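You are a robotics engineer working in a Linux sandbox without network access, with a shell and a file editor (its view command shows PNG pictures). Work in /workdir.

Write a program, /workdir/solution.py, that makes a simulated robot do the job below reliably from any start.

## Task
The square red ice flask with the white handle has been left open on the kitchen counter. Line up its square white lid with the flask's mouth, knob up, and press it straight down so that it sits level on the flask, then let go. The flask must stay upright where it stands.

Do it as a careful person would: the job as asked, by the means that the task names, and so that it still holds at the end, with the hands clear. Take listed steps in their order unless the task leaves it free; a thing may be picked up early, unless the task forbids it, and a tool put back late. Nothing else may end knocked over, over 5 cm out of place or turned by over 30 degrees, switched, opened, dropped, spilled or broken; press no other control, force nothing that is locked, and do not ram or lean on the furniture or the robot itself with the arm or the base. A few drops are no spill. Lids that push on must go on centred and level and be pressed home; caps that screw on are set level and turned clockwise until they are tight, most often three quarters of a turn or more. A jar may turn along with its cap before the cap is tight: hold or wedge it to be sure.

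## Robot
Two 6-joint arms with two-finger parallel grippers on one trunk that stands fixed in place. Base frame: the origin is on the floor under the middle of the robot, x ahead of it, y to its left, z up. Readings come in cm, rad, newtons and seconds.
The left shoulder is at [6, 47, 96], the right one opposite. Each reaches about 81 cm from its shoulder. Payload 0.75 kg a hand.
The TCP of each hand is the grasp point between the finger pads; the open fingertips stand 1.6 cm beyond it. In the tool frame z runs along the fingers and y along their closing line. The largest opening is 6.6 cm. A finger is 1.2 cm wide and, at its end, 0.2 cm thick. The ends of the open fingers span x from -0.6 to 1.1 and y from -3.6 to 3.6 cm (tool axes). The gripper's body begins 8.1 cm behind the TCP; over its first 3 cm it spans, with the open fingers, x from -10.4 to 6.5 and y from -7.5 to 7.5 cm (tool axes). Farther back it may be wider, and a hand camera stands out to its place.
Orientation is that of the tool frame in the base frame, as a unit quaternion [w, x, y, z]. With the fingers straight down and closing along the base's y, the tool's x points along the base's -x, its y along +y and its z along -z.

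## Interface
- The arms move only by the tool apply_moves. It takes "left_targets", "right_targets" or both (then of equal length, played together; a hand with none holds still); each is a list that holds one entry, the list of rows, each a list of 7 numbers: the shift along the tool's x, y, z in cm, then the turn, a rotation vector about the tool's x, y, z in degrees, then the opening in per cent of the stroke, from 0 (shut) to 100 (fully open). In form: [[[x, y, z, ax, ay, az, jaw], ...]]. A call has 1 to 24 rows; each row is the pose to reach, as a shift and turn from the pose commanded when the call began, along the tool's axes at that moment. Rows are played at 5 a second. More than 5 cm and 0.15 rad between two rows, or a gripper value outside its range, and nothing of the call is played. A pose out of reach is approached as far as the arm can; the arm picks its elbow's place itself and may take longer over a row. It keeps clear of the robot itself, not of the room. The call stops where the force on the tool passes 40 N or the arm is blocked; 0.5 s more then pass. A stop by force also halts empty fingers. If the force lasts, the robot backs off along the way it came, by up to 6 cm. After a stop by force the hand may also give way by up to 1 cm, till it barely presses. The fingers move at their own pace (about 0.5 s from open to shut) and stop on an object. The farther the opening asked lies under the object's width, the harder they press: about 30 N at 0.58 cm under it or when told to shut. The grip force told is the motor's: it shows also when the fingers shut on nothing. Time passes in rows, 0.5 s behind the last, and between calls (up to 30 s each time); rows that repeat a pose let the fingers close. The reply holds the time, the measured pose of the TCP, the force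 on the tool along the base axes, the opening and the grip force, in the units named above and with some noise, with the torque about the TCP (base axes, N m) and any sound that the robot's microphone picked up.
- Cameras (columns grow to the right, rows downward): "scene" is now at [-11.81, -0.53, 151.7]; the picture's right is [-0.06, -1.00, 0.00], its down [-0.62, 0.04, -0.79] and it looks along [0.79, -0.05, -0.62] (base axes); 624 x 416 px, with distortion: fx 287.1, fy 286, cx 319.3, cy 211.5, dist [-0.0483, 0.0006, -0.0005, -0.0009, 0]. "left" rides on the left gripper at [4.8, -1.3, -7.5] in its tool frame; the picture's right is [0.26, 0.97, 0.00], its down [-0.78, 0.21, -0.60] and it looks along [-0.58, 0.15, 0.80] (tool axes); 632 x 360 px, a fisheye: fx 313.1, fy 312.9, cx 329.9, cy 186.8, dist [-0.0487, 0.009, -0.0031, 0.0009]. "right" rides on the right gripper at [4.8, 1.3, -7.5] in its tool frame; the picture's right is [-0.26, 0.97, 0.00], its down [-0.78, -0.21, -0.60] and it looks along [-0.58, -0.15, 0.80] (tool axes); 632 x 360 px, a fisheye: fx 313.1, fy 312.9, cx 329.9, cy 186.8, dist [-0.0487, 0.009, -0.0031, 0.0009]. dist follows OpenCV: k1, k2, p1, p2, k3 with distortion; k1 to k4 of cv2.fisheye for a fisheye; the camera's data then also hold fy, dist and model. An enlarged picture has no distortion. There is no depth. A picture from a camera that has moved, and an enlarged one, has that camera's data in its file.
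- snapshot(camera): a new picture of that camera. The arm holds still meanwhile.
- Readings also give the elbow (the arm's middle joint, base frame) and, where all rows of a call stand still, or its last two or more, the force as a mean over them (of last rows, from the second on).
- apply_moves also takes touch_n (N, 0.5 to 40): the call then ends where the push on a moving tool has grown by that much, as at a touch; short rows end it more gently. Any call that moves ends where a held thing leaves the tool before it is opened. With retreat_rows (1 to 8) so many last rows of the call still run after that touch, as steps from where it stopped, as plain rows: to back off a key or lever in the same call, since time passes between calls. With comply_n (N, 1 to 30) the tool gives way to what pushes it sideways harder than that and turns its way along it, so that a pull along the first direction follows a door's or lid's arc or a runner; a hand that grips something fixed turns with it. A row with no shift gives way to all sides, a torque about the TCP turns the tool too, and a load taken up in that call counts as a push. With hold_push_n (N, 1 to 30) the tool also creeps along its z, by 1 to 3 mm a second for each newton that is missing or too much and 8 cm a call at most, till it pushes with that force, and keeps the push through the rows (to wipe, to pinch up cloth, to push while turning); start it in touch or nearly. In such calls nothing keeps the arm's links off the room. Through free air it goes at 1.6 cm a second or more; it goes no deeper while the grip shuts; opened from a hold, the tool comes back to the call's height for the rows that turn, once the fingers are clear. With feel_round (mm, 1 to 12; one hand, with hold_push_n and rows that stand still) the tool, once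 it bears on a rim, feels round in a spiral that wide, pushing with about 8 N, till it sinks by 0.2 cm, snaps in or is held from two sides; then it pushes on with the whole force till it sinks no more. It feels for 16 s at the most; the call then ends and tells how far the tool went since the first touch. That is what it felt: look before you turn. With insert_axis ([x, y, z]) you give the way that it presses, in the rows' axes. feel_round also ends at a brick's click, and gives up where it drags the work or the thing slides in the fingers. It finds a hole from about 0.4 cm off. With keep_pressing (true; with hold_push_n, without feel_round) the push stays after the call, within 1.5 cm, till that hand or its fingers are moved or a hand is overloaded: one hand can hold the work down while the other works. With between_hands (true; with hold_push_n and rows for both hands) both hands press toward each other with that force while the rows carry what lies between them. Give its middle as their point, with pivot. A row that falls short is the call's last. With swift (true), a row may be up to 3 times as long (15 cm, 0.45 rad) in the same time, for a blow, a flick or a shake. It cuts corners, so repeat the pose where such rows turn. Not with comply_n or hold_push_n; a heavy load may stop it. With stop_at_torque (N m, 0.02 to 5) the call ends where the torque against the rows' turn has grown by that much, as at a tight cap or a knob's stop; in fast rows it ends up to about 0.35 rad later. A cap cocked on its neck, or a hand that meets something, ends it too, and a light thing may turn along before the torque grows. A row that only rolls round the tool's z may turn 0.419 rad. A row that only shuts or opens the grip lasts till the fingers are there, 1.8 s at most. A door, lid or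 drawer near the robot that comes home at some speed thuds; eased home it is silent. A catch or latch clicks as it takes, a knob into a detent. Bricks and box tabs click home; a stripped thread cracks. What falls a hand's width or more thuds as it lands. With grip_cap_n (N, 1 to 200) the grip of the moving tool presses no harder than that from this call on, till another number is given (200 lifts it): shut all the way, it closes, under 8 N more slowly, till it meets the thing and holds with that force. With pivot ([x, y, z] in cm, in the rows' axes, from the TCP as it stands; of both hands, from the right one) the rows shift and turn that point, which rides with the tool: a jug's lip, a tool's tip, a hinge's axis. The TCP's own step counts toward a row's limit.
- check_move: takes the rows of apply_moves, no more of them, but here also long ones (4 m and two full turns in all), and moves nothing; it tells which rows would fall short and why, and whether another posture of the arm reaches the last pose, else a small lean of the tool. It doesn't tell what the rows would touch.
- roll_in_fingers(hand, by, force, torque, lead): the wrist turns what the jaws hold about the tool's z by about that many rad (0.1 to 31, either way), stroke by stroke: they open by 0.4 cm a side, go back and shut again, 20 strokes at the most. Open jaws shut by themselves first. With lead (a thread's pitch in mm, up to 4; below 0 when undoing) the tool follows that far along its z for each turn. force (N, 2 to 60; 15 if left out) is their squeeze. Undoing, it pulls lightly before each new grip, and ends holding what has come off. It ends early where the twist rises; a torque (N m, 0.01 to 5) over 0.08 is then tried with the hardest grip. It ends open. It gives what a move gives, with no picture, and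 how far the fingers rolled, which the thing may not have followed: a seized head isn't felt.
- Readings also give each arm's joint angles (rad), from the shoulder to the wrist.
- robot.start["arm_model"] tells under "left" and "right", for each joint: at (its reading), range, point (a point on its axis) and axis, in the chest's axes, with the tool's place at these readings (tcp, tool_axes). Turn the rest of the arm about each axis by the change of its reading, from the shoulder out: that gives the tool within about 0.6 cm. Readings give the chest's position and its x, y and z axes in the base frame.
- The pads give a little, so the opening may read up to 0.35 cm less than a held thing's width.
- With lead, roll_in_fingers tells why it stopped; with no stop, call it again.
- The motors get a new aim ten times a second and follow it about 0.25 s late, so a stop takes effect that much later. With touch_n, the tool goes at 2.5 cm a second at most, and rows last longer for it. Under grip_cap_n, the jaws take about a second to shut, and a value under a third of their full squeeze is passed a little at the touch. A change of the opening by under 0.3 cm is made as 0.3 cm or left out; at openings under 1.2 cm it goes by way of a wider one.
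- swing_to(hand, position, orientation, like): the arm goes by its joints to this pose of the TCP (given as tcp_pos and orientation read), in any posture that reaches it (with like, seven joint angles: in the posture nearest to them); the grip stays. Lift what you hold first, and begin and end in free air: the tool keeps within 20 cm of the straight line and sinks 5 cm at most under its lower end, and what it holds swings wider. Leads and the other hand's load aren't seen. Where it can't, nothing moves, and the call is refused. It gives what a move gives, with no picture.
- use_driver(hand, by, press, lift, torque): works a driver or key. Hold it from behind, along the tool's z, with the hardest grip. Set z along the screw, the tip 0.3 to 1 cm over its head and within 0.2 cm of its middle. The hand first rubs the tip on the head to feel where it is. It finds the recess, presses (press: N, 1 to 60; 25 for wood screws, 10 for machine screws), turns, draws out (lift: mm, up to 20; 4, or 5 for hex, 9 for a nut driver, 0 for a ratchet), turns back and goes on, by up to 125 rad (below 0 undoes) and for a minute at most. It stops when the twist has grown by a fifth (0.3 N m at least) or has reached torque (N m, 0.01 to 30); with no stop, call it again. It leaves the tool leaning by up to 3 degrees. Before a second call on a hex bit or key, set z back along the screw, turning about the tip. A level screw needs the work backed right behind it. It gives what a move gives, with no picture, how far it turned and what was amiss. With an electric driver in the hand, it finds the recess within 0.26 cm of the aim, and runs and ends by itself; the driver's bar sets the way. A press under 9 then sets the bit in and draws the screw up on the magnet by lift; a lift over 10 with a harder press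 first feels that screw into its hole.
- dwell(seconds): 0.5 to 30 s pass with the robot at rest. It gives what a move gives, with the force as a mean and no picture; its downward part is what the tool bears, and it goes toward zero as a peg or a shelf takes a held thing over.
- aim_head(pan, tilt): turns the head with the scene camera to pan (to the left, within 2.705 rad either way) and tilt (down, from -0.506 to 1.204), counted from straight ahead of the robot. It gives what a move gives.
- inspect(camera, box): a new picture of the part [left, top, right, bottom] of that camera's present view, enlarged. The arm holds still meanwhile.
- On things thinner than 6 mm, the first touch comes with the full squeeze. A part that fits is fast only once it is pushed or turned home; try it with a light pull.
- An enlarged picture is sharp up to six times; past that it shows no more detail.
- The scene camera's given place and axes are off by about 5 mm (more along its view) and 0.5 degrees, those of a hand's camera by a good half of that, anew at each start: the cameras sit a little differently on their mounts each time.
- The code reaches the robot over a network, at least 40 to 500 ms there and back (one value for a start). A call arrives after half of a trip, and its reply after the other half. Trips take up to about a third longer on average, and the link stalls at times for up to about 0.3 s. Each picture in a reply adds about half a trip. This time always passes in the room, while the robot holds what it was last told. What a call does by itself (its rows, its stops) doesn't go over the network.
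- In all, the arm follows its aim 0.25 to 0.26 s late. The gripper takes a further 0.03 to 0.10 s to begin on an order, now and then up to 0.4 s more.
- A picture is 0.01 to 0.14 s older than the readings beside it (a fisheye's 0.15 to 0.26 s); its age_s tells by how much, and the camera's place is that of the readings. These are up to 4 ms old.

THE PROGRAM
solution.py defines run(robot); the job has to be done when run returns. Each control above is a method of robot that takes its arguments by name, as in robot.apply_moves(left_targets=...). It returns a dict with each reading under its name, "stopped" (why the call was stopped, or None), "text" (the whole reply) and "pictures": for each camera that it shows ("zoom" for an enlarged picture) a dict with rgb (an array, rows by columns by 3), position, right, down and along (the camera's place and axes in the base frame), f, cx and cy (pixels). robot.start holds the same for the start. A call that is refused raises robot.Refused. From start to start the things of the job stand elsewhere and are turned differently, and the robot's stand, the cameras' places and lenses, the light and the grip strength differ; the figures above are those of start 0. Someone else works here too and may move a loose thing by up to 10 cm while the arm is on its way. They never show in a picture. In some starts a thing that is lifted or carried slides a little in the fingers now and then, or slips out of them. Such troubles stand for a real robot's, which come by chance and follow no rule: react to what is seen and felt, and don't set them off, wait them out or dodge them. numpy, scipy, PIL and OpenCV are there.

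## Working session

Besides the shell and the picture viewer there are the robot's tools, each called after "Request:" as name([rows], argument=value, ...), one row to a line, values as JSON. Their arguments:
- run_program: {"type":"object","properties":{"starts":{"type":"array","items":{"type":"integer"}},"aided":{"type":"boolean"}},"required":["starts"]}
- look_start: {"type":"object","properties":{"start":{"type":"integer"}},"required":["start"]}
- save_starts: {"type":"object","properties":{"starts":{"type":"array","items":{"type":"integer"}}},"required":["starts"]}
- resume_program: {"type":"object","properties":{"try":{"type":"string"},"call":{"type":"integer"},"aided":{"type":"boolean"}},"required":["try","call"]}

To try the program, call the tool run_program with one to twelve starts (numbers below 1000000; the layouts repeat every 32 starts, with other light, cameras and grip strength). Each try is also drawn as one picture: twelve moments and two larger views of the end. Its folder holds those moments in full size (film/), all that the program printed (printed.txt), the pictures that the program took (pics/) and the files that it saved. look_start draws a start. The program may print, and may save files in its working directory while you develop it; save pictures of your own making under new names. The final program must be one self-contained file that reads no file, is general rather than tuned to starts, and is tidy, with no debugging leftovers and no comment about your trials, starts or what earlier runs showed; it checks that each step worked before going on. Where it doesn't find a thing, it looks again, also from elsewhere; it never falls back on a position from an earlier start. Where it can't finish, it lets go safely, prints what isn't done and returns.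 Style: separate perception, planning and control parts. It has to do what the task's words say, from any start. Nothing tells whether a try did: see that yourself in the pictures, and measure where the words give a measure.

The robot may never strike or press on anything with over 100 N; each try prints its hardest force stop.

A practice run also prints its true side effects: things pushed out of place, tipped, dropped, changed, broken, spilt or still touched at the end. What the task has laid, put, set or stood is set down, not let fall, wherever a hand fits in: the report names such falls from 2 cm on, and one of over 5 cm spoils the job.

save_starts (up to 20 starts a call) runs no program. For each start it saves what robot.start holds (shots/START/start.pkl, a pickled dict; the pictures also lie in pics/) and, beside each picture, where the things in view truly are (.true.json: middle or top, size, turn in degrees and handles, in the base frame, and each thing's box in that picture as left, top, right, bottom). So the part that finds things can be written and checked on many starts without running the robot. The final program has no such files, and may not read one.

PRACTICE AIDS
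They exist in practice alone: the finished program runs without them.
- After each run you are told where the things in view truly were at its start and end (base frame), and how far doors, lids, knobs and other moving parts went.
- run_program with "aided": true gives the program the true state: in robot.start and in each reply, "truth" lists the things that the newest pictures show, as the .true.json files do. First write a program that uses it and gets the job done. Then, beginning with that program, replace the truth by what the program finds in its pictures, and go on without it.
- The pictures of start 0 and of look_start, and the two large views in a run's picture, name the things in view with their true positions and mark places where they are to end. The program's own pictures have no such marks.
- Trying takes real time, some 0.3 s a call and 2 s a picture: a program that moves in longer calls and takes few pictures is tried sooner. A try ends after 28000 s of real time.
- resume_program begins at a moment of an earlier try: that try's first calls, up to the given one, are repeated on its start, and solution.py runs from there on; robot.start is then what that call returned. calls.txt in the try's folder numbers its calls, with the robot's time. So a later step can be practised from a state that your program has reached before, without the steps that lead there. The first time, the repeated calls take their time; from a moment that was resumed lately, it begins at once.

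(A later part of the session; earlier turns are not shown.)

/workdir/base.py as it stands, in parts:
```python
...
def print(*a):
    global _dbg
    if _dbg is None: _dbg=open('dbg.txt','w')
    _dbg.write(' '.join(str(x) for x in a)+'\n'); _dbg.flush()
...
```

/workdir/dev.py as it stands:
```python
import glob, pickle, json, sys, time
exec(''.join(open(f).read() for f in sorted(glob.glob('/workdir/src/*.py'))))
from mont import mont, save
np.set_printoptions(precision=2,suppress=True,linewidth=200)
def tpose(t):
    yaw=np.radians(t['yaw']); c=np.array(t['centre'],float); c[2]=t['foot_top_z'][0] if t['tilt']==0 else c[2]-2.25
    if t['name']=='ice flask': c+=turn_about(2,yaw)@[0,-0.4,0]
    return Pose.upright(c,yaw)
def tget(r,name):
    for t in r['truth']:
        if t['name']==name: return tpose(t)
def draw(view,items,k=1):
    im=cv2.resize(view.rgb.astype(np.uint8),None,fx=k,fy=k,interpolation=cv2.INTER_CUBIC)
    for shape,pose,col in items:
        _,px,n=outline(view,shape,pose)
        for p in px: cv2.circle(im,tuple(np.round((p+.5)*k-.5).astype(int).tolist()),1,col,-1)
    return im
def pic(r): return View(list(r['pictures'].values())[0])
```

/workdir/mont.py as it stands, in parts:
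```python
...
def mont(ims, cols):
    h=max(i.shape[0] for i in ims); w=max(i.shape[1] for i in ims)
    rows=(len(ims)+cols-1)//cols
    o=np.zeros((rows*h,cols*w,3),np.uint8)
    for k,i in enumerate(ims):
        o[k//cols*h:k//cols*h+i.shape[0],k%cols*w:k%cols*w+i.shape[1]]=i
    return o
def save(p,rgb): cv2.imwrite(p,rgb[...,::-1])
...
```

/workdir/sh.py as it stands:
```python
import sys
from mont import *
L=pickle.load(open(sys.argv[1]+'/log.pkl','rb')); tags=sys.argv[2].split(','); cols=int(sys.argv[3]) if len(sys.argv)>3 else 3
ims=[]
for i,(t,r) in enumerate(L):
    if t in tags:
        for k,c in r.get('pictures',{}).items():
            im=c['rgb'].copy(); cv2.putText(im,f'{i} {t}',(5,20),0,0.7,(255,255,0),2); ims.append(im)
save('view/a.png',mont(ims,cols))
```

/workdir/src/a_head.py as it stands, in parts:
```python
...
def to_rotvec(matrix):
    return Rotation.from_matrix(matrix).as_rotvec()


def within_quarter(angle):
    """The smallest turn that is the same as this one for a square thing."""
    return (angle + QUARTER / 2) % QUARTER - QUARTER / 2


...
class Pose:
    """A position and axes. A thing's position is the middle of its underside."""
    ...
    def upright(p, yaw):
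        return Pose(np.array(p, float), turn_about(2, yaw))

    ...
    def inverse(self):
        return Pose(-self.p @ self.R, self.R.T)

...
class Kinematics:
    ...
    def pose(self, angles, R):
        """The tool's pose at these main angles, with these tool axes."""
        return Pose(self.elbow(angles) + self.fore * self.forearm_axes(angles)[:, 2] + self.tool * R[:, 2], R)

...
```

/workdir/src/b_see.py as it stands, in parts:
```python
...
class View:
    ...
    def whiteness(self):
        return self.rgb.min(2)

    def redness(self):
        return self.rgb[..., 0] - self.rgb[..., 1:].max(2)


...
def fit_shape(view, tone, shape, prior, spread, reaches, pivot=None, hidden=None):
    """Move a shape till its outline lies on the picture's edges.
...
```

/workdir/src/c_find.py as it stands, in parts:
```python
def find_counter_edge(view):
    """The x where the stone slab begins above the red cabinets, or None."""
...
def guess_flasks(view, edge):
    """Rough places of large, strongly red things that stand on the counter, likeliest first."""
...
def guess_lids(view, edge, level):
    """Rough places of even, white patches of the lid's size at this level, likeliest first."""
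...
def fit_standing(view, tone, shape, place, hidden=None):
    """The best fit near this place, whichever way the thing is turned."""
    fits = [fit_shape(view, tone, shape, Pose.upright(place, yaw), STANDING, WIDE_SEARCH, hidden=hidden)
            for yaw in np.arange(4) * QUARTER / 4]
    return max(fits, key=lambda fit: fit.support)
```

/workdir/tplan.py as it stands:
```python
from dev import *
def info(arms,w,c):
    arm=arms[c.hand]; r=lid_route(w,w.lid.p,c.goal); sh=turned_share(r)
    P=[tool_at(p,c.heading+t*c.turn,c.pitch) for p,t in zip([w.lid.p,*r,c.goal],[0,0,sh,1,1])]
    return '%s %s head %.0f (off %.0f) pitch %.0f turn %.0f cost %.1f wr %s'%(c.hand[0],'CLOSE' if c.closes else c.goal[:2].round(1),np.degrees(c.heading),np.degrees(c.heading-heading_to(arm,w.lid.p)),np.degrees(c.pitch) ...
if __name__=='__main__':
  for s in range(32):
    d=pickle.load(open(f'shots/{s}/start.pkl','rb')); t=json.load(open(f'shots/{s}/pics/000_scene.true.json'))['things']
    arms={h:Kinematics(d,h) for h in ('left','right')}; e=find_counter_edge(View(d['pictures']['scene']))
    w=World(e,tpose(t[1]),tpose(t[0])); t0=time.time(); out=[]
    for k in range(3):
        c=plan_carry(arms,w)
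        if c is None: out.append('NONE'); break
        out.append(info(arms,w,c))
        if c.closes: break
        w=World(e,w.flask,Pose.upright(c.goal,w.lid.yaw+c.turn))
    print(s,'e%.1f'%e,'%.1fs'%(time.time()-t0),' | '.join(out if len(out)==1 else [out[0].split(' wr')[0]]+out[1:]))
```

View /workdir/start0/pics/000_scene.png

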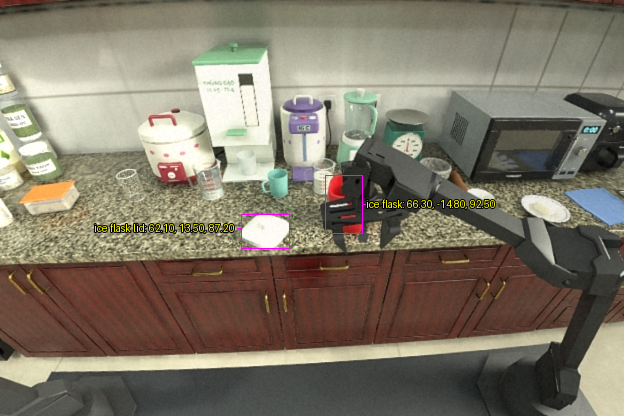

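```bash
cd /workdir && python3 tplan.py; python3 - <<'E'
import json
for s in range(32):
    t=json.load(open(f'shots/{s}/pics/000_scene.true.json'))['things']
    print(s,[(x['name'][4:],x['centre'][:2],round(x['yaw'])) for x in t[:2]])
E
```

```text
0 e55.6 1.6s l [59.6  4.5] head -61 (off -30) pitch 40 turn 12 cost 0.0 | r CLOSE head 34 (off -10) pitch 28 turn 4 cost 8.2 wr [56.8 57.  59.5 54.4 53.4]
1 e49.9 1.3s l [53.9  4.5] head -57 (off -22) pitch 45 turn 40 cost 0.3 | r CLOSE head 25 (off -22) pitch 25 turn -16 cost 1.8 wr [53.8 53.9 56.8 51.2 50.1]
2 e50.2 3.4s l [54.2  7.5] head -61 (off -30) pitch 45 turn 38 cost 0.3 | r CLOSE head 27 (off -22) pitch 25 turn -15 cost 5.3 wr [56.2 56.3 58.7 50.1 49. ]
3 e49.3 0.4s l CLOSE head -1 (off 26) pitch 25 turn -38 cost 10.9 wr [49.4 49.5 53.1 59.4 58.5]
4 e49.5 1.3s l [53.5  7.5] head -17 (off 14) pitch 45 turn -38 cost 0.3 | r CLOSE head 35 (off -14) pitch 28 turn 15 cost 5.5 wr [55.1 55.3 58.6 57.6 56.6]
5 e49.2 1.4s l [54.7  1.5] head 11 (off 30) pitch 40 turn -41 cost 0.3 | r CLOSE head 31 (off -14) pitch 31 turn -6 cost 1.1 wr [52.1 52.4 56.1 53.  51.8]
6 e49.7 0.1s r CLOSE head 26 (off -18) pitch 31 turn -36 cost 0.7 wr [52.9 53.1 55.1 50.  48.8]
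7 e50.5 1.7s l [57.5  1.5] head -59 (off -38) pitch 40 turn 26 cost 0.2 | r CLOSE head 29 (off -14) pitch 31 turn 23 cost 1.2 wr [54.1 54.4 56.3 50.1 48.9]
8 e55.1 0.7s NONE
9 e56.0 0.2s NONE
10 e49.6 1.2s l [53.6  6. ] head -19 (off 14) pitch 40 turn 11 cost 0.0 | r CLOSE head 34 (off -14) pitch 28 turn 23 cost 2.5 wr [54.1 54.3 56.5 52.7 51.6]
11 e49.7 0.3s l CLOSE head -49 (off -22) pitch 28 turn 5 cost 7.4 wr [46.6 46.8 51.  59.1 58.2]
12 e49.9 1.3s l [53.9  9. ] head -11 (off 18) pitch 40 turn 22 cost 0.1 | r CLOSE head 59 (off 10) pitch 28 turn -45 cost 11.8 wr [56.2 56.4 59.5 59.5 58.6]
13 e50.9 1.5s l [56.4  1.5] head 18 (off 42) pitch 40 turn -49 cost 0.4 | r CLOSE head 26 (off -18) pitch 28 turn 22 cost 1.5 wr [53.3 53.5 55.8 55.1 54.1]
14 e50.0 0.8s l CLOSE head -47 (off -18) pitch 28 turn -7 cost 10.0 wr [46.4 46.6 51.6 59.9 59. ]
15 e48.5 2.0s l [54.   4.5] head -57 (off -22) pitch 45 turn 30 cost 0.2 | r CLOSE head 33 (off -14) pitch 31 turn 24 cost 1.7 wr [53.8 54.  56.8 50.9 49.8]
16 e50.1 1.4s l [55.6  4.5] head -56 (off -22) pitch 40 turn -1 cost 0.0 | r CLOSE head 28 (off -18) pitch 28 turn -16 cost 2.5 wr [54.8 55.  56.8 48.1 46.9]
17 e50.6 0.3s l CLOSE head -36 (off -10) pitch 28 turn -10 cost 12.5 wr [47.5 47.7 51.8 60.  59. ]
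18 e50.0 0.4s l CLOSE head -3 (off 22) pitch 25 turn -36 cost 12.2 wr [47.2 47.3 52.2 59.8 58.9]
19 e48.9 1.9s l [55.9  3. ] head -23 (off 14) pitch 35 turn 2 cost 0.0 | r CLOSE head 31 (off -14) pitch 35 turn 2 cost 0.6 wr [54.8 55.1 55.7 46.4 45.1]
20 e50.8 0.1s r CLOSE head 30 (off -14) pitch 31 turn -19 cost 1.9 wr [55.5 55.7 57.1 52.3 51.1]
21 e49.6 2.3s l [53.6 10.5] head -13 (off 18) pitch 40 turn 28 cost 0.1 | r CLOSE head 40 (off -10) pitch 25 turn 4 cost 10.4 wr [56.7 56.8 59.2 54.6 53.6]
22 e55.4 1.5s l [59.4  3. ] head -2 (off 26) pitch 40 turn -30 cost 0.1 | r CLOSE head 25 (off -18) pitch 25 turn 14 cost 7.6 wr [56.  56.1 58.8 57.3 56.4]
23 e49.5 1.3s l [55.   1.5] head 17 (off 42) pitch 40 turn -47 cost 0.3 | r CLOSE head 31 (off -14) pitch 31 turn 14 cost 1.2 wr [52.4 52.6 56.2 54.3 53.3]
24 e50.6 2.2s l [54.6 10.5] head -51 (off -26) pitch 40 turn -5 cost 0.0 | r CLOSE head 40 (off -10) pitch 25 turn -15 cost 13.9 wr [57.3 57.4 59.8 53.5 52.5]
25 e49.0 2.6s l [53.   7.5] head -48 (off -22) pitch 45 turn 39 cost 0.3 | r CLOSE head 27 (off -22) pitch 25 turn -4 cost 5.8 wr [55.4 55.5 58.6 55.  54.1]
26 e50.6 1.8s l [54.6  9. ] head -58 (off -42) pitch 50 turn 26 cost 0.4 | r CLOSE head 35 (off -14) pitch 28 turn 14 cost 4.4 wr [57.  57.2 58.1 50.  48.9]
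27 e48.2 2.9s l [52.2  9. ] head -16 (off 18) pitch 40 turn -1 cost 0.0 | r CLOSE head 36 (off -14) pitch 28 turn -26 cost 5.7 wr [55.5 55.7 58.7 56.4 55.4]
28 e50.2 1.3s l [55.7  0. ] head -57 (off -26) pitch 40 turn 40 cost 0.3 | r CLOSE head 25 (off -18) pitch 31 turn -5 cost 1.3 wr [52.2 52.5 56.2 53.4 52.3]
29 e49.4 1.3s l [56.4  0. ] head -55 (off -34) pitch 40 turn -3 cost 0.0 | r CLOSE head 29 (off -14) pitch 31 turn -6 cost 1.2 wr [52.3 52.6 56.3 54.4 53.4]
30 e49.9 3.0s l [53.9  9. ] head -11 (off 18) pitch 40 turn 5 cost 0.0 | r CLOSE head 27 (off -22) pitch 25 turn -15 cost 6.9 wr [57.1 57.2 59.3 50.2 49.1]
31 e51.9 0.4s NONE
0 [('flask lid', [62.1, 13.5], 151), ('flask', [66.3, -14.8], -13)]
1 [('flask lid', [59.3, 10.0], 82), ('flask', [60.7, -13.6], 16)]
2 [('flask lid', [57.3, 16.2], -10), ('flask', [58.2, -11.8], 13)]
3 [('flask lid', [64.1, 17.4], 99), ('flask', [61.2, -2.5], 61)]
4 [('flask lid', [60.1, 15.0], 172), ('flask', [64.3, -6.9], 59)]
5 [('flask lid', [58.8, 28.8], 155), ('flask', [64.1, -15.0], -72)]
6 [('flask lid', [55.9, 0.7], 79), ('flask', [58.6, -21.9], 43)]
7 [('flask lid', [63.3, 24.5], 78), ('flask', [60.3, -19.6], -53)]
8 [('flask lid', [61.1, 13.5], -85), ('flask', [62.4, -9.3], -85)]
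9 [('flask lid', [66.4, 18.7], -25), ('flask', [63.2, -11.0], 53)]
10 [('flask lid', [61.0, 11.1], -60), ('flask', [60.5, -13.6], 64)]
11 [('flask lid', [61.7, 18.3], -12), ('flask', [60.9, -2.2], 173)]
12 [('flask lid', [62.6, 15.6], -167), ('flask', [66.4, -6.4], -100)]
13 [('flask lid', [62.0, 21.8], -78), ('flask', [66.2, -17.3], 75)]
14 [('flask lid', [61.0, 16.2], 119), ('flask', [57.3, -7.0], -158)]
15 [('flask lid', [59.5, 9.5], -100), ('flask', [58.3, -15.6], 134)]
16 [('flask lid', [61.0, 9.3], 83), ('flask', [58.8, -17.3], -114)]
17 [('flask lid', [64.2, 18.2], 173), ('flask', [62.4, -1.9], -107)]
18 [('flask lid', [63.8, 20.3], -87), ('flask', [60.1, -4.9], 147)]
19 [('flask lid', [62.0, 4.3], -110), ('flask', [56.7, -21.0], 74)]
20 [('flask lid', [58.2, 2.7], 25), ('flask', [64.6, -20.8], 96)]
21 [('flask lid', [62.0, 13.5], -37), ('flask', [62.4, -7.6], 85)]
22 [('flask lid', [62.8, 16.9], 91), ('flask', [70.3, -14.3], -105)]
23 [('flask lid', [57.3, 23.3], -95), ('flask', [64.2, -15.0], 52)]
24 [('flask lid', [57.5, 22.6], -153), ('flask', [62.0, -8.7], -173)]
25 [('flask lid', [61.6, 20.0], -107), ('flask', [63.0, -7.6], -162)]
26 [('flask lid', [58.6, 31.4], -168), ('flask', [59.0, -12.8], -38)]
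27 [('flask lid', [56.0, 12.9], 109), ('flask', [62.1, -8.2], 82)]
28 [('flask lid', [64.3, 11.3], 88), ('flask', [63.8, -15.5], 123)]
29 [('flask lid', [59.3, 27.0], -160), ('flask', [65.9, -15.6], 11)]
30 [('flask lid', [59.4, 17.0], 111), ('flask', [57.4, -11.4], 101)]
31 [('flask lid', [60.8, 19.9], 173), ('flask', [63.5, -6.0], -110)]
```

```bash
cd /workdir && python3 sh.py runs/005_start6 lift,under 2; ls runs runs/008_start6; cat runs/008_start6/printed.txt | head -30; cat shots/6/pics/000_scene.true.json | head -60
```

```text
runs:
003_start0
004_start6
005_start6
006_start7
007_start6
008_start6
009_start0
009_start1
009_start10
009_start13
009_start7
009_start8
010_start1
010_start12
010_start22
010_start3
010_start4
010_start5

runs/008_start6:
calls.txt
dbg.txt
film
film.png
log.pkl
pics
printed.txt
solution.py
{"time_s": 0.0, "things": [{"name": "ice flask lid", "centre": [55.9, 0.7, 87.2], "size": [14.2, 14.2, 4.5], "yaw": 79.0, "tilt": 0, "foot_top_z": [85.0, 89.5], "box": [214, 159, 263, 196]}, {"name": "ice flask", "centre": [58.6, -21.9, 92.5], "size": [16.0, 14.4, 15.0], "yaw": 43.0, "tilt": 0, "foot_top_z": [85.0, 100.0], "box": [274, 111, 332, 173]}]}
```

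View /workdir/view/a.png

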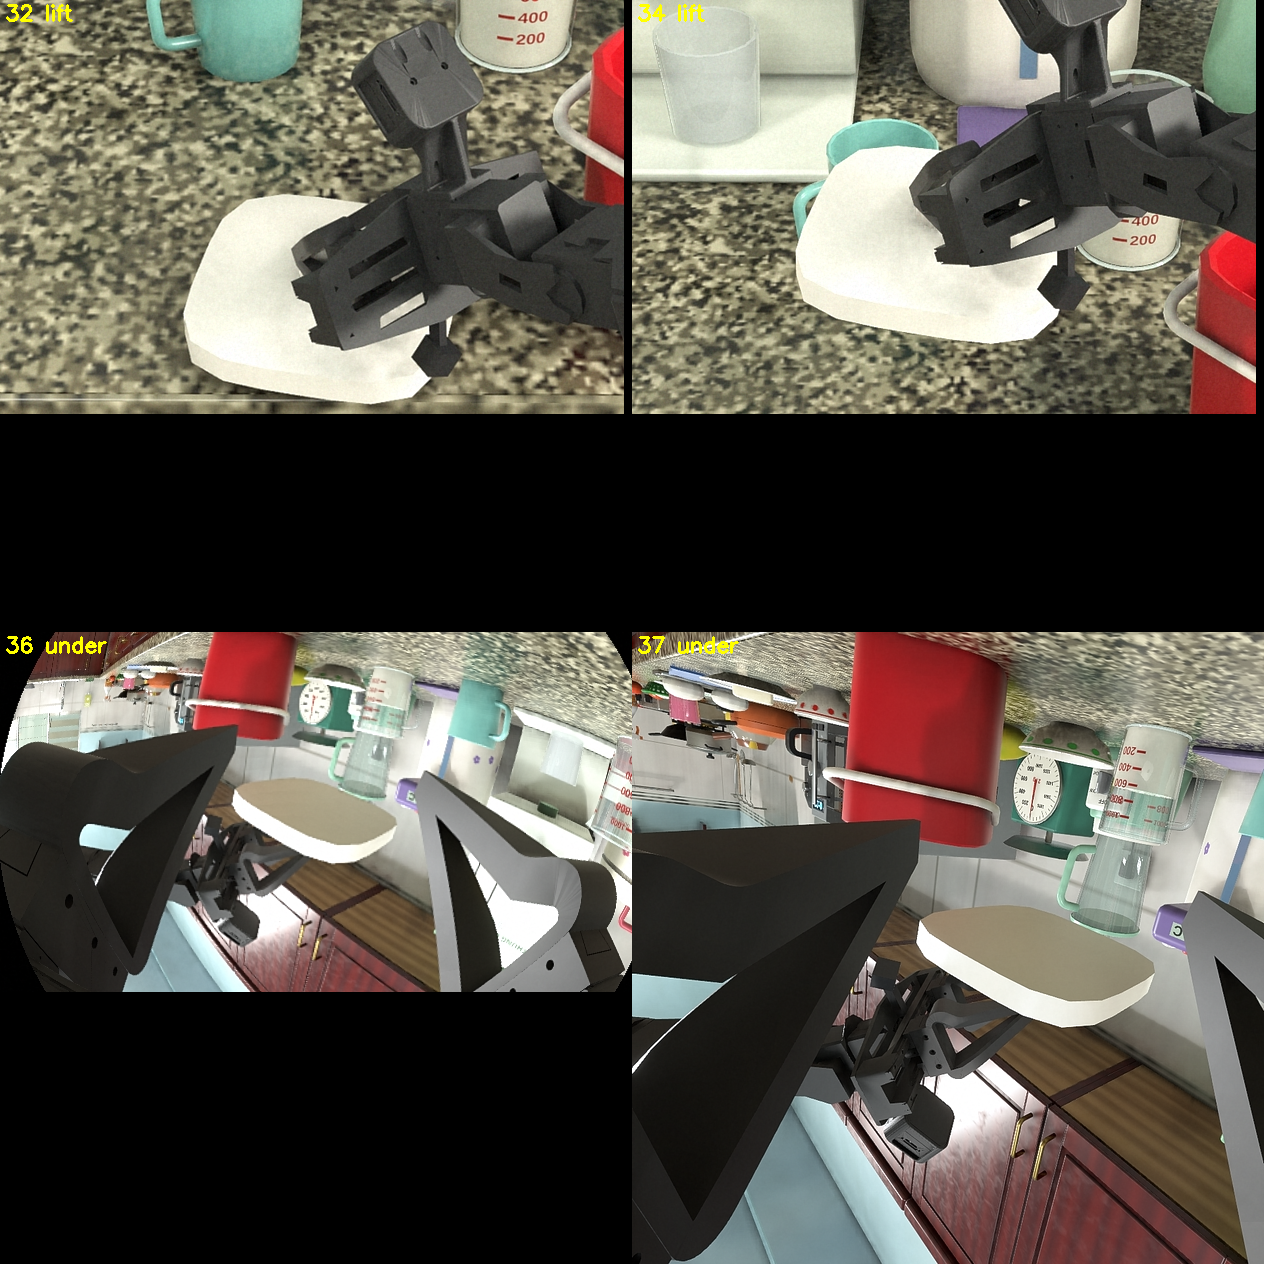

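```bash
cd /workdir && cat > t1.py <<'E'
from dev import *
ims=[]
for s in (1,3,4,5,12,22):
    L=pickle.load(open(f'runs/010_start{s}/log.pkl','rb')); D={t:r for t,r in L if t}
    v=pic(D['wide']); lid=tget(D['wide'],'ice flask lid'); fl=tget(D['wide'],'ice flask')
    e=find_counter_edge(v)
    print(s,'edge',e,'flask',[g-fl.p for g in guess_flasks(v,e)],'lid',[g-lid.p for g in guess_lids(v,e,85)])
    z=pic(D['lid']); f=fit_standing(z,z.whiteness(),LID_SHAPE,guess_lids(v,e,85)[0]); print('   lid',f.support,f.pose.p-lid.p,np.degrees(within_quarter(f.pose.yaw-lid.yaw)))
    lw=f.pose
    z=pic(D['flask']); f=fit_standing(z,z.redness(),FLASK_SHAPE,guess_flasks(v,e)[0]); print('   fl',f.support,f.pose.p-fl.p,np.degrees(within_quarter(f.pose.yaw-fl.yaw)))
    last=None; prior=lw
    for t,r in L:
        if 'left_tcp_pos' in r: last=r
        if t in ('far','near','at'):
            q=last['left_orientation']; T=Pose(np.array(last['left_tcp_pos']),Rotation.from_quat(q[1:]+q[:1]).as_matrix())
            v=pic(r); t0=time.time()
            f=fit_shape(v,v.whiteness(),LID_SHAPE,prior,(1,1,1,.07,.07,.07),(40,30,20,10,5,3,3),pivot=T.p)
            true=lid@(f.pose.inverse()@T) if 1 else 0
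            k=round((f.pose.yaw-lid.yaw)/QUARTER); true=Pose.upright(lid.p,lid.yaw+k*QUARTER)@(f.pose.inverse()@T)
            print('   ',t,'%.2f'%f.support,'dp',f.pose.p-lid.p,'tcp true-read',true.p-T.p,np.degrees(to_rotvec(T.R.T@true.R)),'%.2fs'%(time.time()-t0))
            if s in (1,12): ims.append(draw(v,[(LID_SHAPE,prior,(0,0,255)),(LID_SHAPE,f.pose,(255,0,0))]))
            prior=f.pose
save('view/a.png',mont(ims,3))
E
python3 t1.py
```

```text
1 edge 49.80000000000021 flask [array([-0.37, -0.  ,  0.  ])] lid [array([0., 0., 0.]), array([ 13.5, -85. ,   0. ])]
   lid 0.9668874172185431 [-0.75  0.28  0.68] -0.2230133843467306
   fl 0.9675925925925926 [-0.68  0.25  0.51] 0.15286559279462741
    far 0.99 dp [ 0.68 -0.48  0.11] tcp true-read [-0.8   0.21 -0.13] [-1.5  -0.09 -3.26] 0.03s
    near 0.93 dp [ 0.78 -0.19  0.09] tcp true-read [-0.81  0.06 -0.08] [-1.74  0.04 -3.29] 0.03s
    at 0.72 dp [ 0.7  -0.02  0.18] tcp true-read [-0.66  0.02 -0.16] [-1.07  0.43 -2.4 ] 0.03s
3 edge 49.2000000000002 flask [array([11.8 ,  1.47,  0.  ]), array([-0.74,  0.97,  0.  ])] lid [array([-1.4,  1.1,  0. ]), array([  6.6, -76.4,   0. ])]
   lid 0.9668874172185431 [-0.65  0.9  -0.25] 0.19462324659575633
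   fl 0.2907801418439716 [11.87  0.38  0.05] 2.1765578501903096
    far 0.99 dp [-0.17 -0.14 -0.71] tcp true-read [ 0.05 -0.1   0.66] [ 0.26 -0.3   5.55] 0.03s
    near 1.00 dp [ 0.1   0.6  -0.69] tcp true-read [-0.47 -0.87  0.47] [-0.1  -1.69  6.01] 0.03s
    at 0.69 dp [ 0.02  0.54 -0.3 ] tcp true-read [-0.22 -0.81  0.22] [-0.16 -1.07  5.55] 0.03s
4 edge 49.400000000000205 flask [array([12.59,  0.01,  0.  ]), array([-0.15,  0.26,  0.  ])] lid [array([-0.7,  0.5,  0. ]), array([ 11.3, -81. ,   0. ])]
   lid 0.9867549668874173 [-0.95  0.12  0.46] 0.21697565243876882
   fl 0.2857142857142857 [13.78  0.7   0.43] -0.556212284450872
    far 1.00 dp [-0.28  0.26 -0.42] tcp true-read [ 0.27 -0.05  0.36] [ 0.51 -0.31 -1.09] 0.03s
    near 0.97 dp [-0.21  0.34 -0.39] tcp true-read [ 0.15 -0.25  0.35] [ 0.18 -0.58 -0.83] 0.03s
    at 0.65 dp [-0.25  0.37 -0.35] tcp true-read [ 0.28 -0.3   0.35] [ 0.68  0.15 -0.42] 0.03s
5 edge 49.0000000000002 flask [array([-1.09, -0.78,  0.  ])] lid [array([-0.8, -0.8,  0. ]), array([  13.2, -103.8,    0. ]), array([ -7.8, -33.8,   0. ])]
   lid 0.9801324503311258 [-1.17 -0.51  0.35] -0.5414073104628817
   fl 0.9537037037037037 [-1.54 -0.58  0.43] -0.6801366065021724
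    far 0.98 dp [-0.01 -0.16 -0.14] tcp true-read [0.   0.62 0.09] [ 0.88 -0.07 -4.32] 0.03s
    near 0.97 dp [-0.04 -0.28 -0.16] tcp true-read [0.   0.67 0.1 ] [ 1.23 -0.44 -3.91] 0.03s
    at 0.68 dp [ 0.03 -0.3  -0.18] tcp true-read [-0.03  0.55  0.15] [ 0.54 -0.02 -3.87] 0.03s
12 edge 49.60000000000021 flask [array([0.19, 1.11, 0.  ])] lid [array([-0.5,  0.4,  0. ]), array([  9. , -75.6,   0. ]), array([-12. , -23.6,   0. ])]
   lid 0.9867549668874173 [-0.73  0.86  0.28] 0.024433095032552296
   fl 0.967741935483871 [-0.55  0.91  0.15] 0.40293791963889886
    far 0.97 dp [ 0.11 -1.3   0.31] tcp true-read [ 0.02  1.01 -0.12] [-1.13  1.09 -1.44] 0.03s
    near 0.97 dp [-0.02 -1.2   0.17] tcp true-read [ 0.07  1.08 -0.11] [-1.22  0.85 -1.52] 0.03s
    at 0.60 dp [-0.15 -1.17  0.13] tcp true-read [ 0.22  1.18 -0.12] [-1.08  1.49 -2.06] 0.03s
22 edge 55.30000000000029 flask [array([1.21, 0.48, 0.  ])] lid [array([0. , 0.6, 0. ]), array([ 16.5, -91.9,   0. ]), array([ -4.5, -21.9,   0. ])]
   lid 1.0 [-0.3   0.17  0.5 ] 0.06669590134052696
   fl 0.9170506912442397 [-0.11  0.18  0.63] 0.2847048950037187
    far 1.00 dp [ 0.23 -0.86  0.16] tcp true-read [-0.14  0.9  -0.09] [-0.34  0.51 -3.51] 0.03s
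    near 0.96 dp [ 0.15 -0.76  0.04] tcp true-read [-0.11  0.86 -0.04] [-0.37  0.27 -3.51] 0.03s
    at 0.67 dp [-0.16 -0.87  0.07] tcp true-read [ 0.22  1.03 -0.1 ] [-0.28  0.86 -4.02] 0.03s
```

View /workdir/view/a.png

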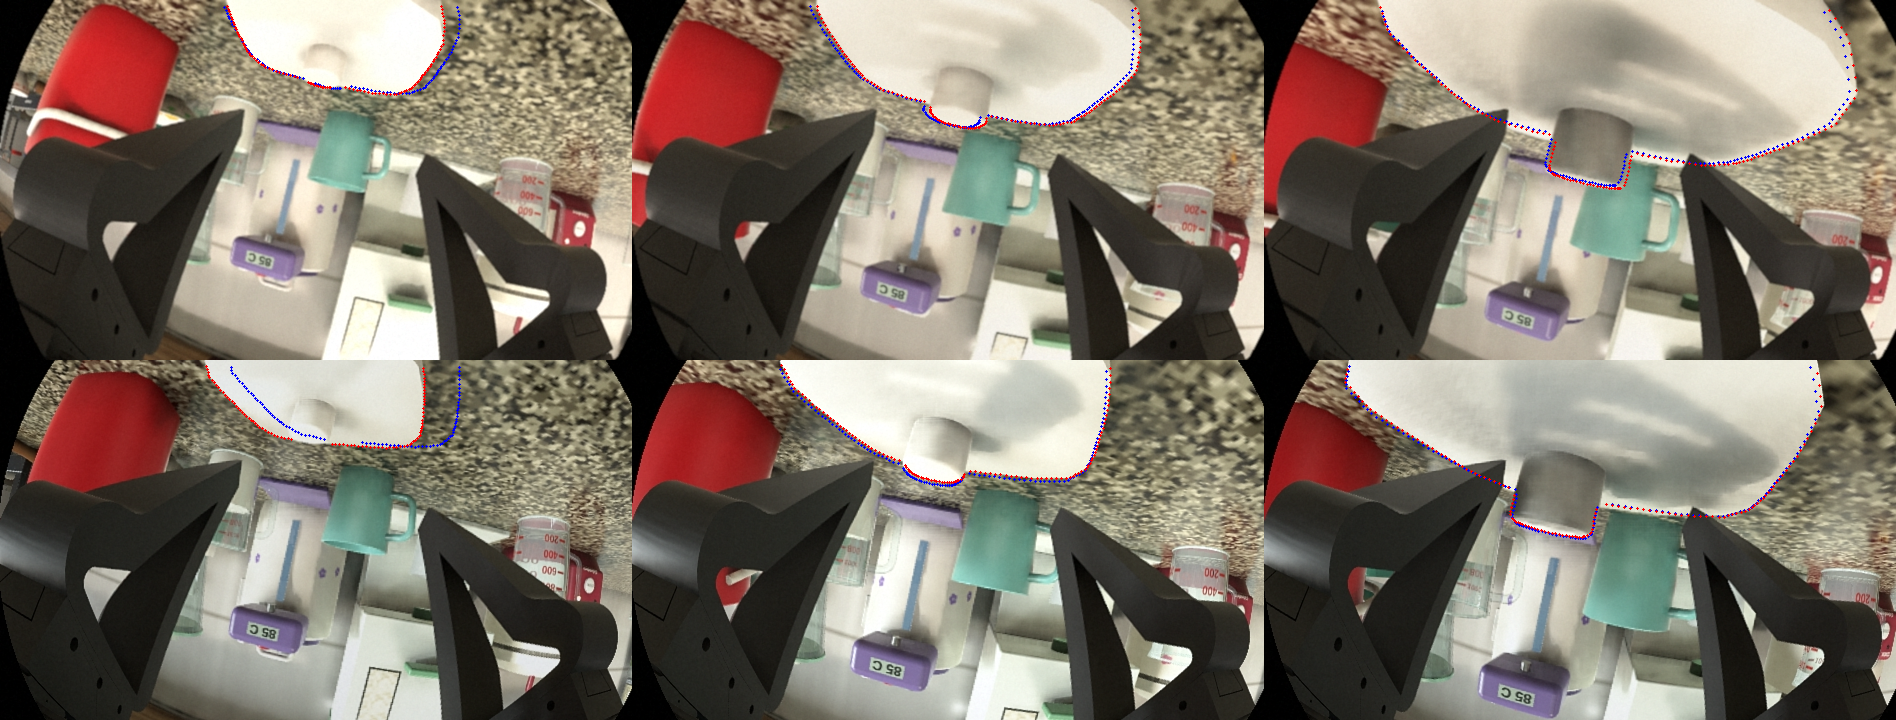

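```bash
cd /workdir && for s in 1 3 12 22; do cut -c1-170 runs/010_start$s/dbg.txt; echo; done | head -60; echo; cut -c1-170 runs/008_start6/dbg.txt | head -70
```

```text
 1.5 p [ 38.23  49.62 111.15] e [ 0.23  0.27 -0.85] dq [ 8 27 -4  0 13  8] F [11.6, 1.7, 6.6]
 3.4 p [ 38.28 -49.26 111.21] e [ 0.28  0.09 -0.79] dq [ 5 26 -4 -2 10  7] F [11.5, 0.5, 7.4]
f 9.1 p [49.76 13.37 96.92] e [-0.37  0.46 -1.02] dq [ -1   3  20   4   7 -10] F [-9.1, 9.1, 1.4]
      miss [-0.17  0.    0.06] [-0.28 -0.01  0.2 ]
f 11.0 p [54.92 11.46 92.61] e [-0.47  0.18 -0.9 ] dq [ -6   4  17  18   7 -25] F [-11.0, 8.9, 3.6]
      miss [-0.05 -0.09  0.25] [ 0.21 -0.67 -0.29]
f 12.7 p [58.18 10.46 89.53] e [-0.42  0.32 -1.03] dq [ -1   4  23  24  -3 -23] F [-12.3, 10.0, 3.9]
      miss [-0.04  0.07  0.07] [-0.03 -0.32 -0.16]
f 14.5 p [50.   13.17 97.05] e [ 0.12 -0.18 -2.41] dq [ -1  46  -3   6  -1 -10] F [11.8, -10.0, -4.0]
      miss [ 0.07 -0.2   0.19] [-0.16 -0.19  0.14]
f 18.0 p [ 37.54  48.84 112.67] e [ 0.21 -0.09 -1.23] dq [-5 18 19  2 -7 -5] F [3.5, -1.0, -7.9]
      miss [-0.46 -0.16  0.67] [ 0.06 -1.32 -0.22]

 1.8 p [ 38.33  49.24 111.24] e [ 0.33 -0.11 -0.76] dq [-6 25 -3  4  6 -5] F [13.2, 0.2, 7.5]
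 4.0 p [ 38.37 -49.19 111.19] e [ 0.37  0.16 -0.81] dq [ 7 25  0 -1  2 10] F [12.0, -1.0, 8.3]
f 9.0 p [54.2  19.57 97.13] e [-0.42  0.52 -0.82] dq [  3  -3  22 -10   3   5] F [-11.9, 9.2, 1.1]
      miss [-0.16  0.1   0.27] [-0.54 -0.03  0.1 ]
f 10.8 p [59.44 18.24 92.59] e [-0.57  0.12 -0.89] dq [-4  1 18 -8  5  7] F [-14.0, 8.6, 1.9]
      miss [-0.16 -0.12  0.23] [ 0.11 -0.1  -0.48]
f 12.7 p [62.92 17.58 89.67] e [-0.47  0.18 -0.92] dq [ -1   3  16 -14   2  14] F [-16.6, 9.3, 3.4]
      miss [-0.06 -0.06  0.21] [-0.18  0.03 -0.38]
f 14.4 p [54.59 19.48 97.18] e [ 0.27  0.04 -2.29] dq [ 5 44 -1  7 -7  2] F [15.1, -9.4, -4.8]
      miss [0.23 0.01 0.32] [-0.17 -0.43  0.04]
f 17.6 p [ 37.55  48.61 112.47] e [ 0.22 -0.32 -1.43] dq [-14  20  21   5  -7 -12] F [2.2, -2.1, -8.8]
      miss [-0.45 -0.39  0.47] [-0.02 -0.96 -0.36]

 2.0 p [ 38.24  49.26 111.32] e [ 0.24 -0.09 -0.68] dq [-7 20  0  6  4 -8] F [10.5, 0.3, 7.8]
 4.3 p [ 38.32 -49.26 111.24] e [ 0.32  0.09 -0.76] dq [ 7 27 -6 -5 11  9] F [10.5, 0.7, 7.7]
f 11.3 p [52.89 17.92 97.12] e [-0.29  0.34 -0.82] dq [ -1   4  10 -11  12  11] F [-10.7, 8.3, 0.9]
      miss [-0.05 -0.09  0.26] [-0.08 -0.07  0.04]
f 14.1 p [58.22 16.61 92.56] e [-0.32  0.15 -0.91] dq [ -3   8   7 -13  11  13] F [-12.6, 7.8, 1.4]
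      miss [ 0.08 -0.1   0.2 ] [-0.28  0.    0.21]
f 16.5 p [61.45 15.91 89.6 ] e [-0.44  0.25 -0.96] dq [-2  4 19 10  1 -9] F [-14.3, 9.2, 3.4]
      miss [-0.04  0.03  0.14] [ 0.   -0.19 -0.16]
f 18.9 p [53.16 17.92 97.36] e [ 0.26 -0.07 -2.09] dq [ 2 42 -4  7 -4 -8] F [12.2, -9.3, -4.1]
      miss [ 0.22 -0.09  0.5 ] [-0.3  -0.56  0.09]
f 22.3 p [ 37.48  48.76 112.74] e [ 0.15 -0.17 -1.16] dq [-8 17 16  5 -2 -9] F [0.0, -1.3, -7.6]
      miss [-0.52 -0.24  0.74] [ 0.06 -1.21 -0.22]

 1.5 p [ 38.27  49.58 111.16] e [ 0.27  0.23 -0.84] dq [ 6 25 -1  1  7  4] F [12.3, 1.7, 7.9]
 3.6 p [ 38.32 -49.31 111.25] e [ 0.32  0.04 -0.75] dq [ 5 25 -3 -5  6  3] F [12.2, 0.9, 9.8]
f 8.8 p [52.92 19.01 97.08] e [-0.43  0.31 -0.86] dq [-3  3 15 -3 13 -4] F [-10.7, 8.9, 1.7]
      miss [-0.17 -0.12  0.22] [-0.3  -0.06  0.25]
f 10.7 p [58.2  17.77 92.72] e [-0.53  0.09 -0.74] dq [-6  1 15 -2  8 -1] F [-15.1, 7.5, 2.9]
      miss [-0.12 -0.16  0.36] [ 0.07 -0.3  -0.34]
f 12.4 p [61.56 17.16 89.6 ] e [-0.53  0.22 -0.96] dq [ -3   2  24  23  -1 -26] F [-15.7, 8.8, 3.9]
      miss [-0.12  0.    0.14] [-0.18 -0.27 -0.08]
f 14.1 p [53.18 19.29 97.16] e [ 0.12  0.19 -2.27] dq [  5  38   9  15 -10 -13] F [14.4, -9.6, -5.5]
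      miss [0.09 0.16 0.3 ] [-0.1  -0.49 -0.02]
f 17.3 p [ 37.62  48.82 112.65] e [ 0.29 -0.11 -1.25] dq [-4 25 11  0  1 -2] F [2.4, -1.5, -8.8]
      miss [-0.38 -0.18  0.65] [-0.02 -0.85 -0.36]


 3.0 p [ 26.37  65.17 112.46] e [ 0.37  0.17 -0.54] dq [-1 27 -6 -4  8  0] F [10.6, 7.8, 10.5]
 7.6 p [ 26.36 -65.21 112.35] e [ 0.36 -0.21 -0.65] dq [ 2 27 -3  2  4  6] F [11.9, -8.4, 10.1]
 12.4 p [ 40.06 -18.15 109.91] e [ 0.06 -0.15 -0.09] dq [ -1   2  -5 -12  11   9] F [-0.5, -1.3, 6.5]
f 16.8 p [56.06  0.78 92.25] e [ 0.08 -0.2  -0.27] dq [-3  5 -8 -5 18  8] F [4.4, 3.8, 7.3]
      miss [0.16 0.08 0.65] [ 0.28 -0.22 -0.01]
f 19.4 p [56.03  0.81 89.08] e [ 0.   -0.17 -0.44] dq [-1  3  6 -3 -2  3] F [3.9, 3.5, 6.1]
      miss [0.13 0.11 0.48] [ 0.49 -0.69  0.  ]
f 20.8 p [55.83  0.74 88.6 ] e [-0.04 -0.17 -0.73] dq [-1  9  2 -7  2  2] F [-6.4, -4.9, 2.7]
      miss [-0.07  0.04  0.  ] [-0.41 -0.02  0.37]
 22.8 p [55.75  0.79 88.56] e [-0.12 -0.12 -0.77] dq [0 9 1 0 6 0] F [-8.6, -6.1, 3.7]
  TRUTH [('flask lid', [56.1, 0.6, 87.2], 79.0, 0, [85.0, 89.5]), ('flask', [58.6, -21.9, 92.5], 43.0, 0, [85.0, 100.0])]
f 28.8 p [ 58.94 -22.02 106.08] e [ 0.4   0.58 -2.68] dq [ 5 49 -4  4  0 -5] F [19.6, 11.8, 2.3]
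      miss [0.07 0.17 0.08] [ 0.    0.03 -0.01]
  TRUTH [('flask lid', [58.7, -21.9, 104.3], 45.0, 2, [101.8, 106.9]), ('flask', [58.6, -21.9, 92.5], 43.0, 0, [85.0, 100.0])]
 32.4 p [ 40.06   8.13 107.79] e [ 0.06  0.13 -0.21] dq [ 2  3 -4 13 13 -7] F [1.7, 0.8, 6.3]
f 35.4 p [ 59.22 -22.25 105.57] e [ 0.03  0.06 -0.3 ] dq [  3  10 -12  -2  19   0] F [2.5, 2.4, 6.3]
      miss [0.15 0.08 0.51] [ 0.07 -0.22 -0.11]
  TRUTH [('flask lid', [59.0, -22.1, 103.7], 44.0, 2, [101.2, 106.3]), ('flask', [58.6, -21.9, 92.5], 43.0, 0, [85.0, 100.0])]
f 37.3 p [ 59.13 -22.29 104.98] e [ 0.37  0.29 -2.47] dq [  0  46 -10  14  12 -12] F [16.6, 10.1, 2.3]
      miss [ 0.04  0.05 -0.19] [0.36 0.17 0.28]
  TRUTH [('flask lid', [58.9, -22.2, 103.2], 45.0, 2, [100.6, 105.9]), ('flask', [58.6, -21.9, 92.5], 43.0, 0, [85.0, 100.0])]
f 39.2 p [ 59.06 -22.54 104.85] e [ 0.56  0.16 -2.35] dq [-4 46 -8 11  0 -8] F [18.8, 8.9, 1.0]
      miss [-0.04 -0.26 -0.23] [-0.26  0.41 -0.37]
  TRUTH [('flask lid', [58.7, -22.5, 102.9], 44.0, 2, [100.3, 105.4]), ('flask', [58.6, -21.9, 92.5], 43.0, 0, [85.0, 100.0])]
f 43.2 p [ 59.2  -22.36 104.25] e [ 0.    0.17 -0.31] dq [ 3  8 -5  1  6 -7] F [5.4, 5.3, 9.9]
      miss [0.14 0.18 0.6 ] [ 0.2  -0.72  0.29]
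 45.2 p [ 59.34 -22.25 104.02] e [0.14 0.28 0.96] dq [  3  -7  -9  -9  -8 -19] F [11.4, 8.2, 17.5]
  TRUTH [('flask lid', [59.1, -22.2, 102.3], 45.0, 0, [100.0, 104.5]), ('flask', [58.6, -21.9, 92.5], 43.0, 0, [85.0, 100.0])]
 47.9 p [ 59.39 -22.26 104.01] e [0.19 0.27 2.45] dq [  3 -27 -14 -16 -13 -11] F [9.8, 7.9, 24.6]
  TRUTH [('flask lid', [59.2, -22.2, 102.3], 45.0, 0, [100.0, 104.5]), ('flask', [58.6, -21.9, 92.5], 43.0, 0, [85.0, 100.0])]
 50.5 p [ 59.56 -22.2  103.99] e [0.36 0.33 3.93] dq [  2 -44 -25 -17 -15 -11] F [8.8, 5.9, 29.6]
  TRUTH [('flask lid', [59.3, -22.1, 102.3], 45.0, 0, [100.0, 104.5]), ('flask', [58.6, -21.9, 92.5], 43.0, 0, [85.0, 100.0])]
 53.2 p [ 59.74 -22.14 103.93] e [0.54 0.39 5.37] dq [  0 -61 -35 -13 -16 -17] F [8.6, 5.8, 36.8]
  TRUTH [('flask lid', [59.4, -22.1, 102.3], 45.0, 0, [100.0, 104.5]), ('flask', [58.6, -21.9, 92.5], 43.0, 0, [85.0, 100.0])]
 56.1 p [ 59.86 -22.08 103.74] e [0. 0. 0.] dq [0 0 0 0 0 0] F [1.0, -0.9, -0.9] stopped in row 5 (right hand): the force on the tool passed its limit at 40 N (the readin
  TRUTH [('flask lid', [59.5, -22.1, 102.3], 45.0, 0, [100.0, 104.5]), ('flask', [58.6, -21.9, 92.5], 43.0, 0, [85.0, 100.0])]
 59.0 p [ 59.98 -22.04 103.75] e [0.12 0.04 1.51] dq [  0 -15 -18  21   9 -36] F [6.5, 5.2, 10.0]
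  TRUTH [('flask lid', [59.7, -22.0, 102.3], 46.0, 0, [100.0, 104.5]), ('flask', [58.6, -21.9, 92.5], 43.0, 0, [85.0, 100.0])]
```

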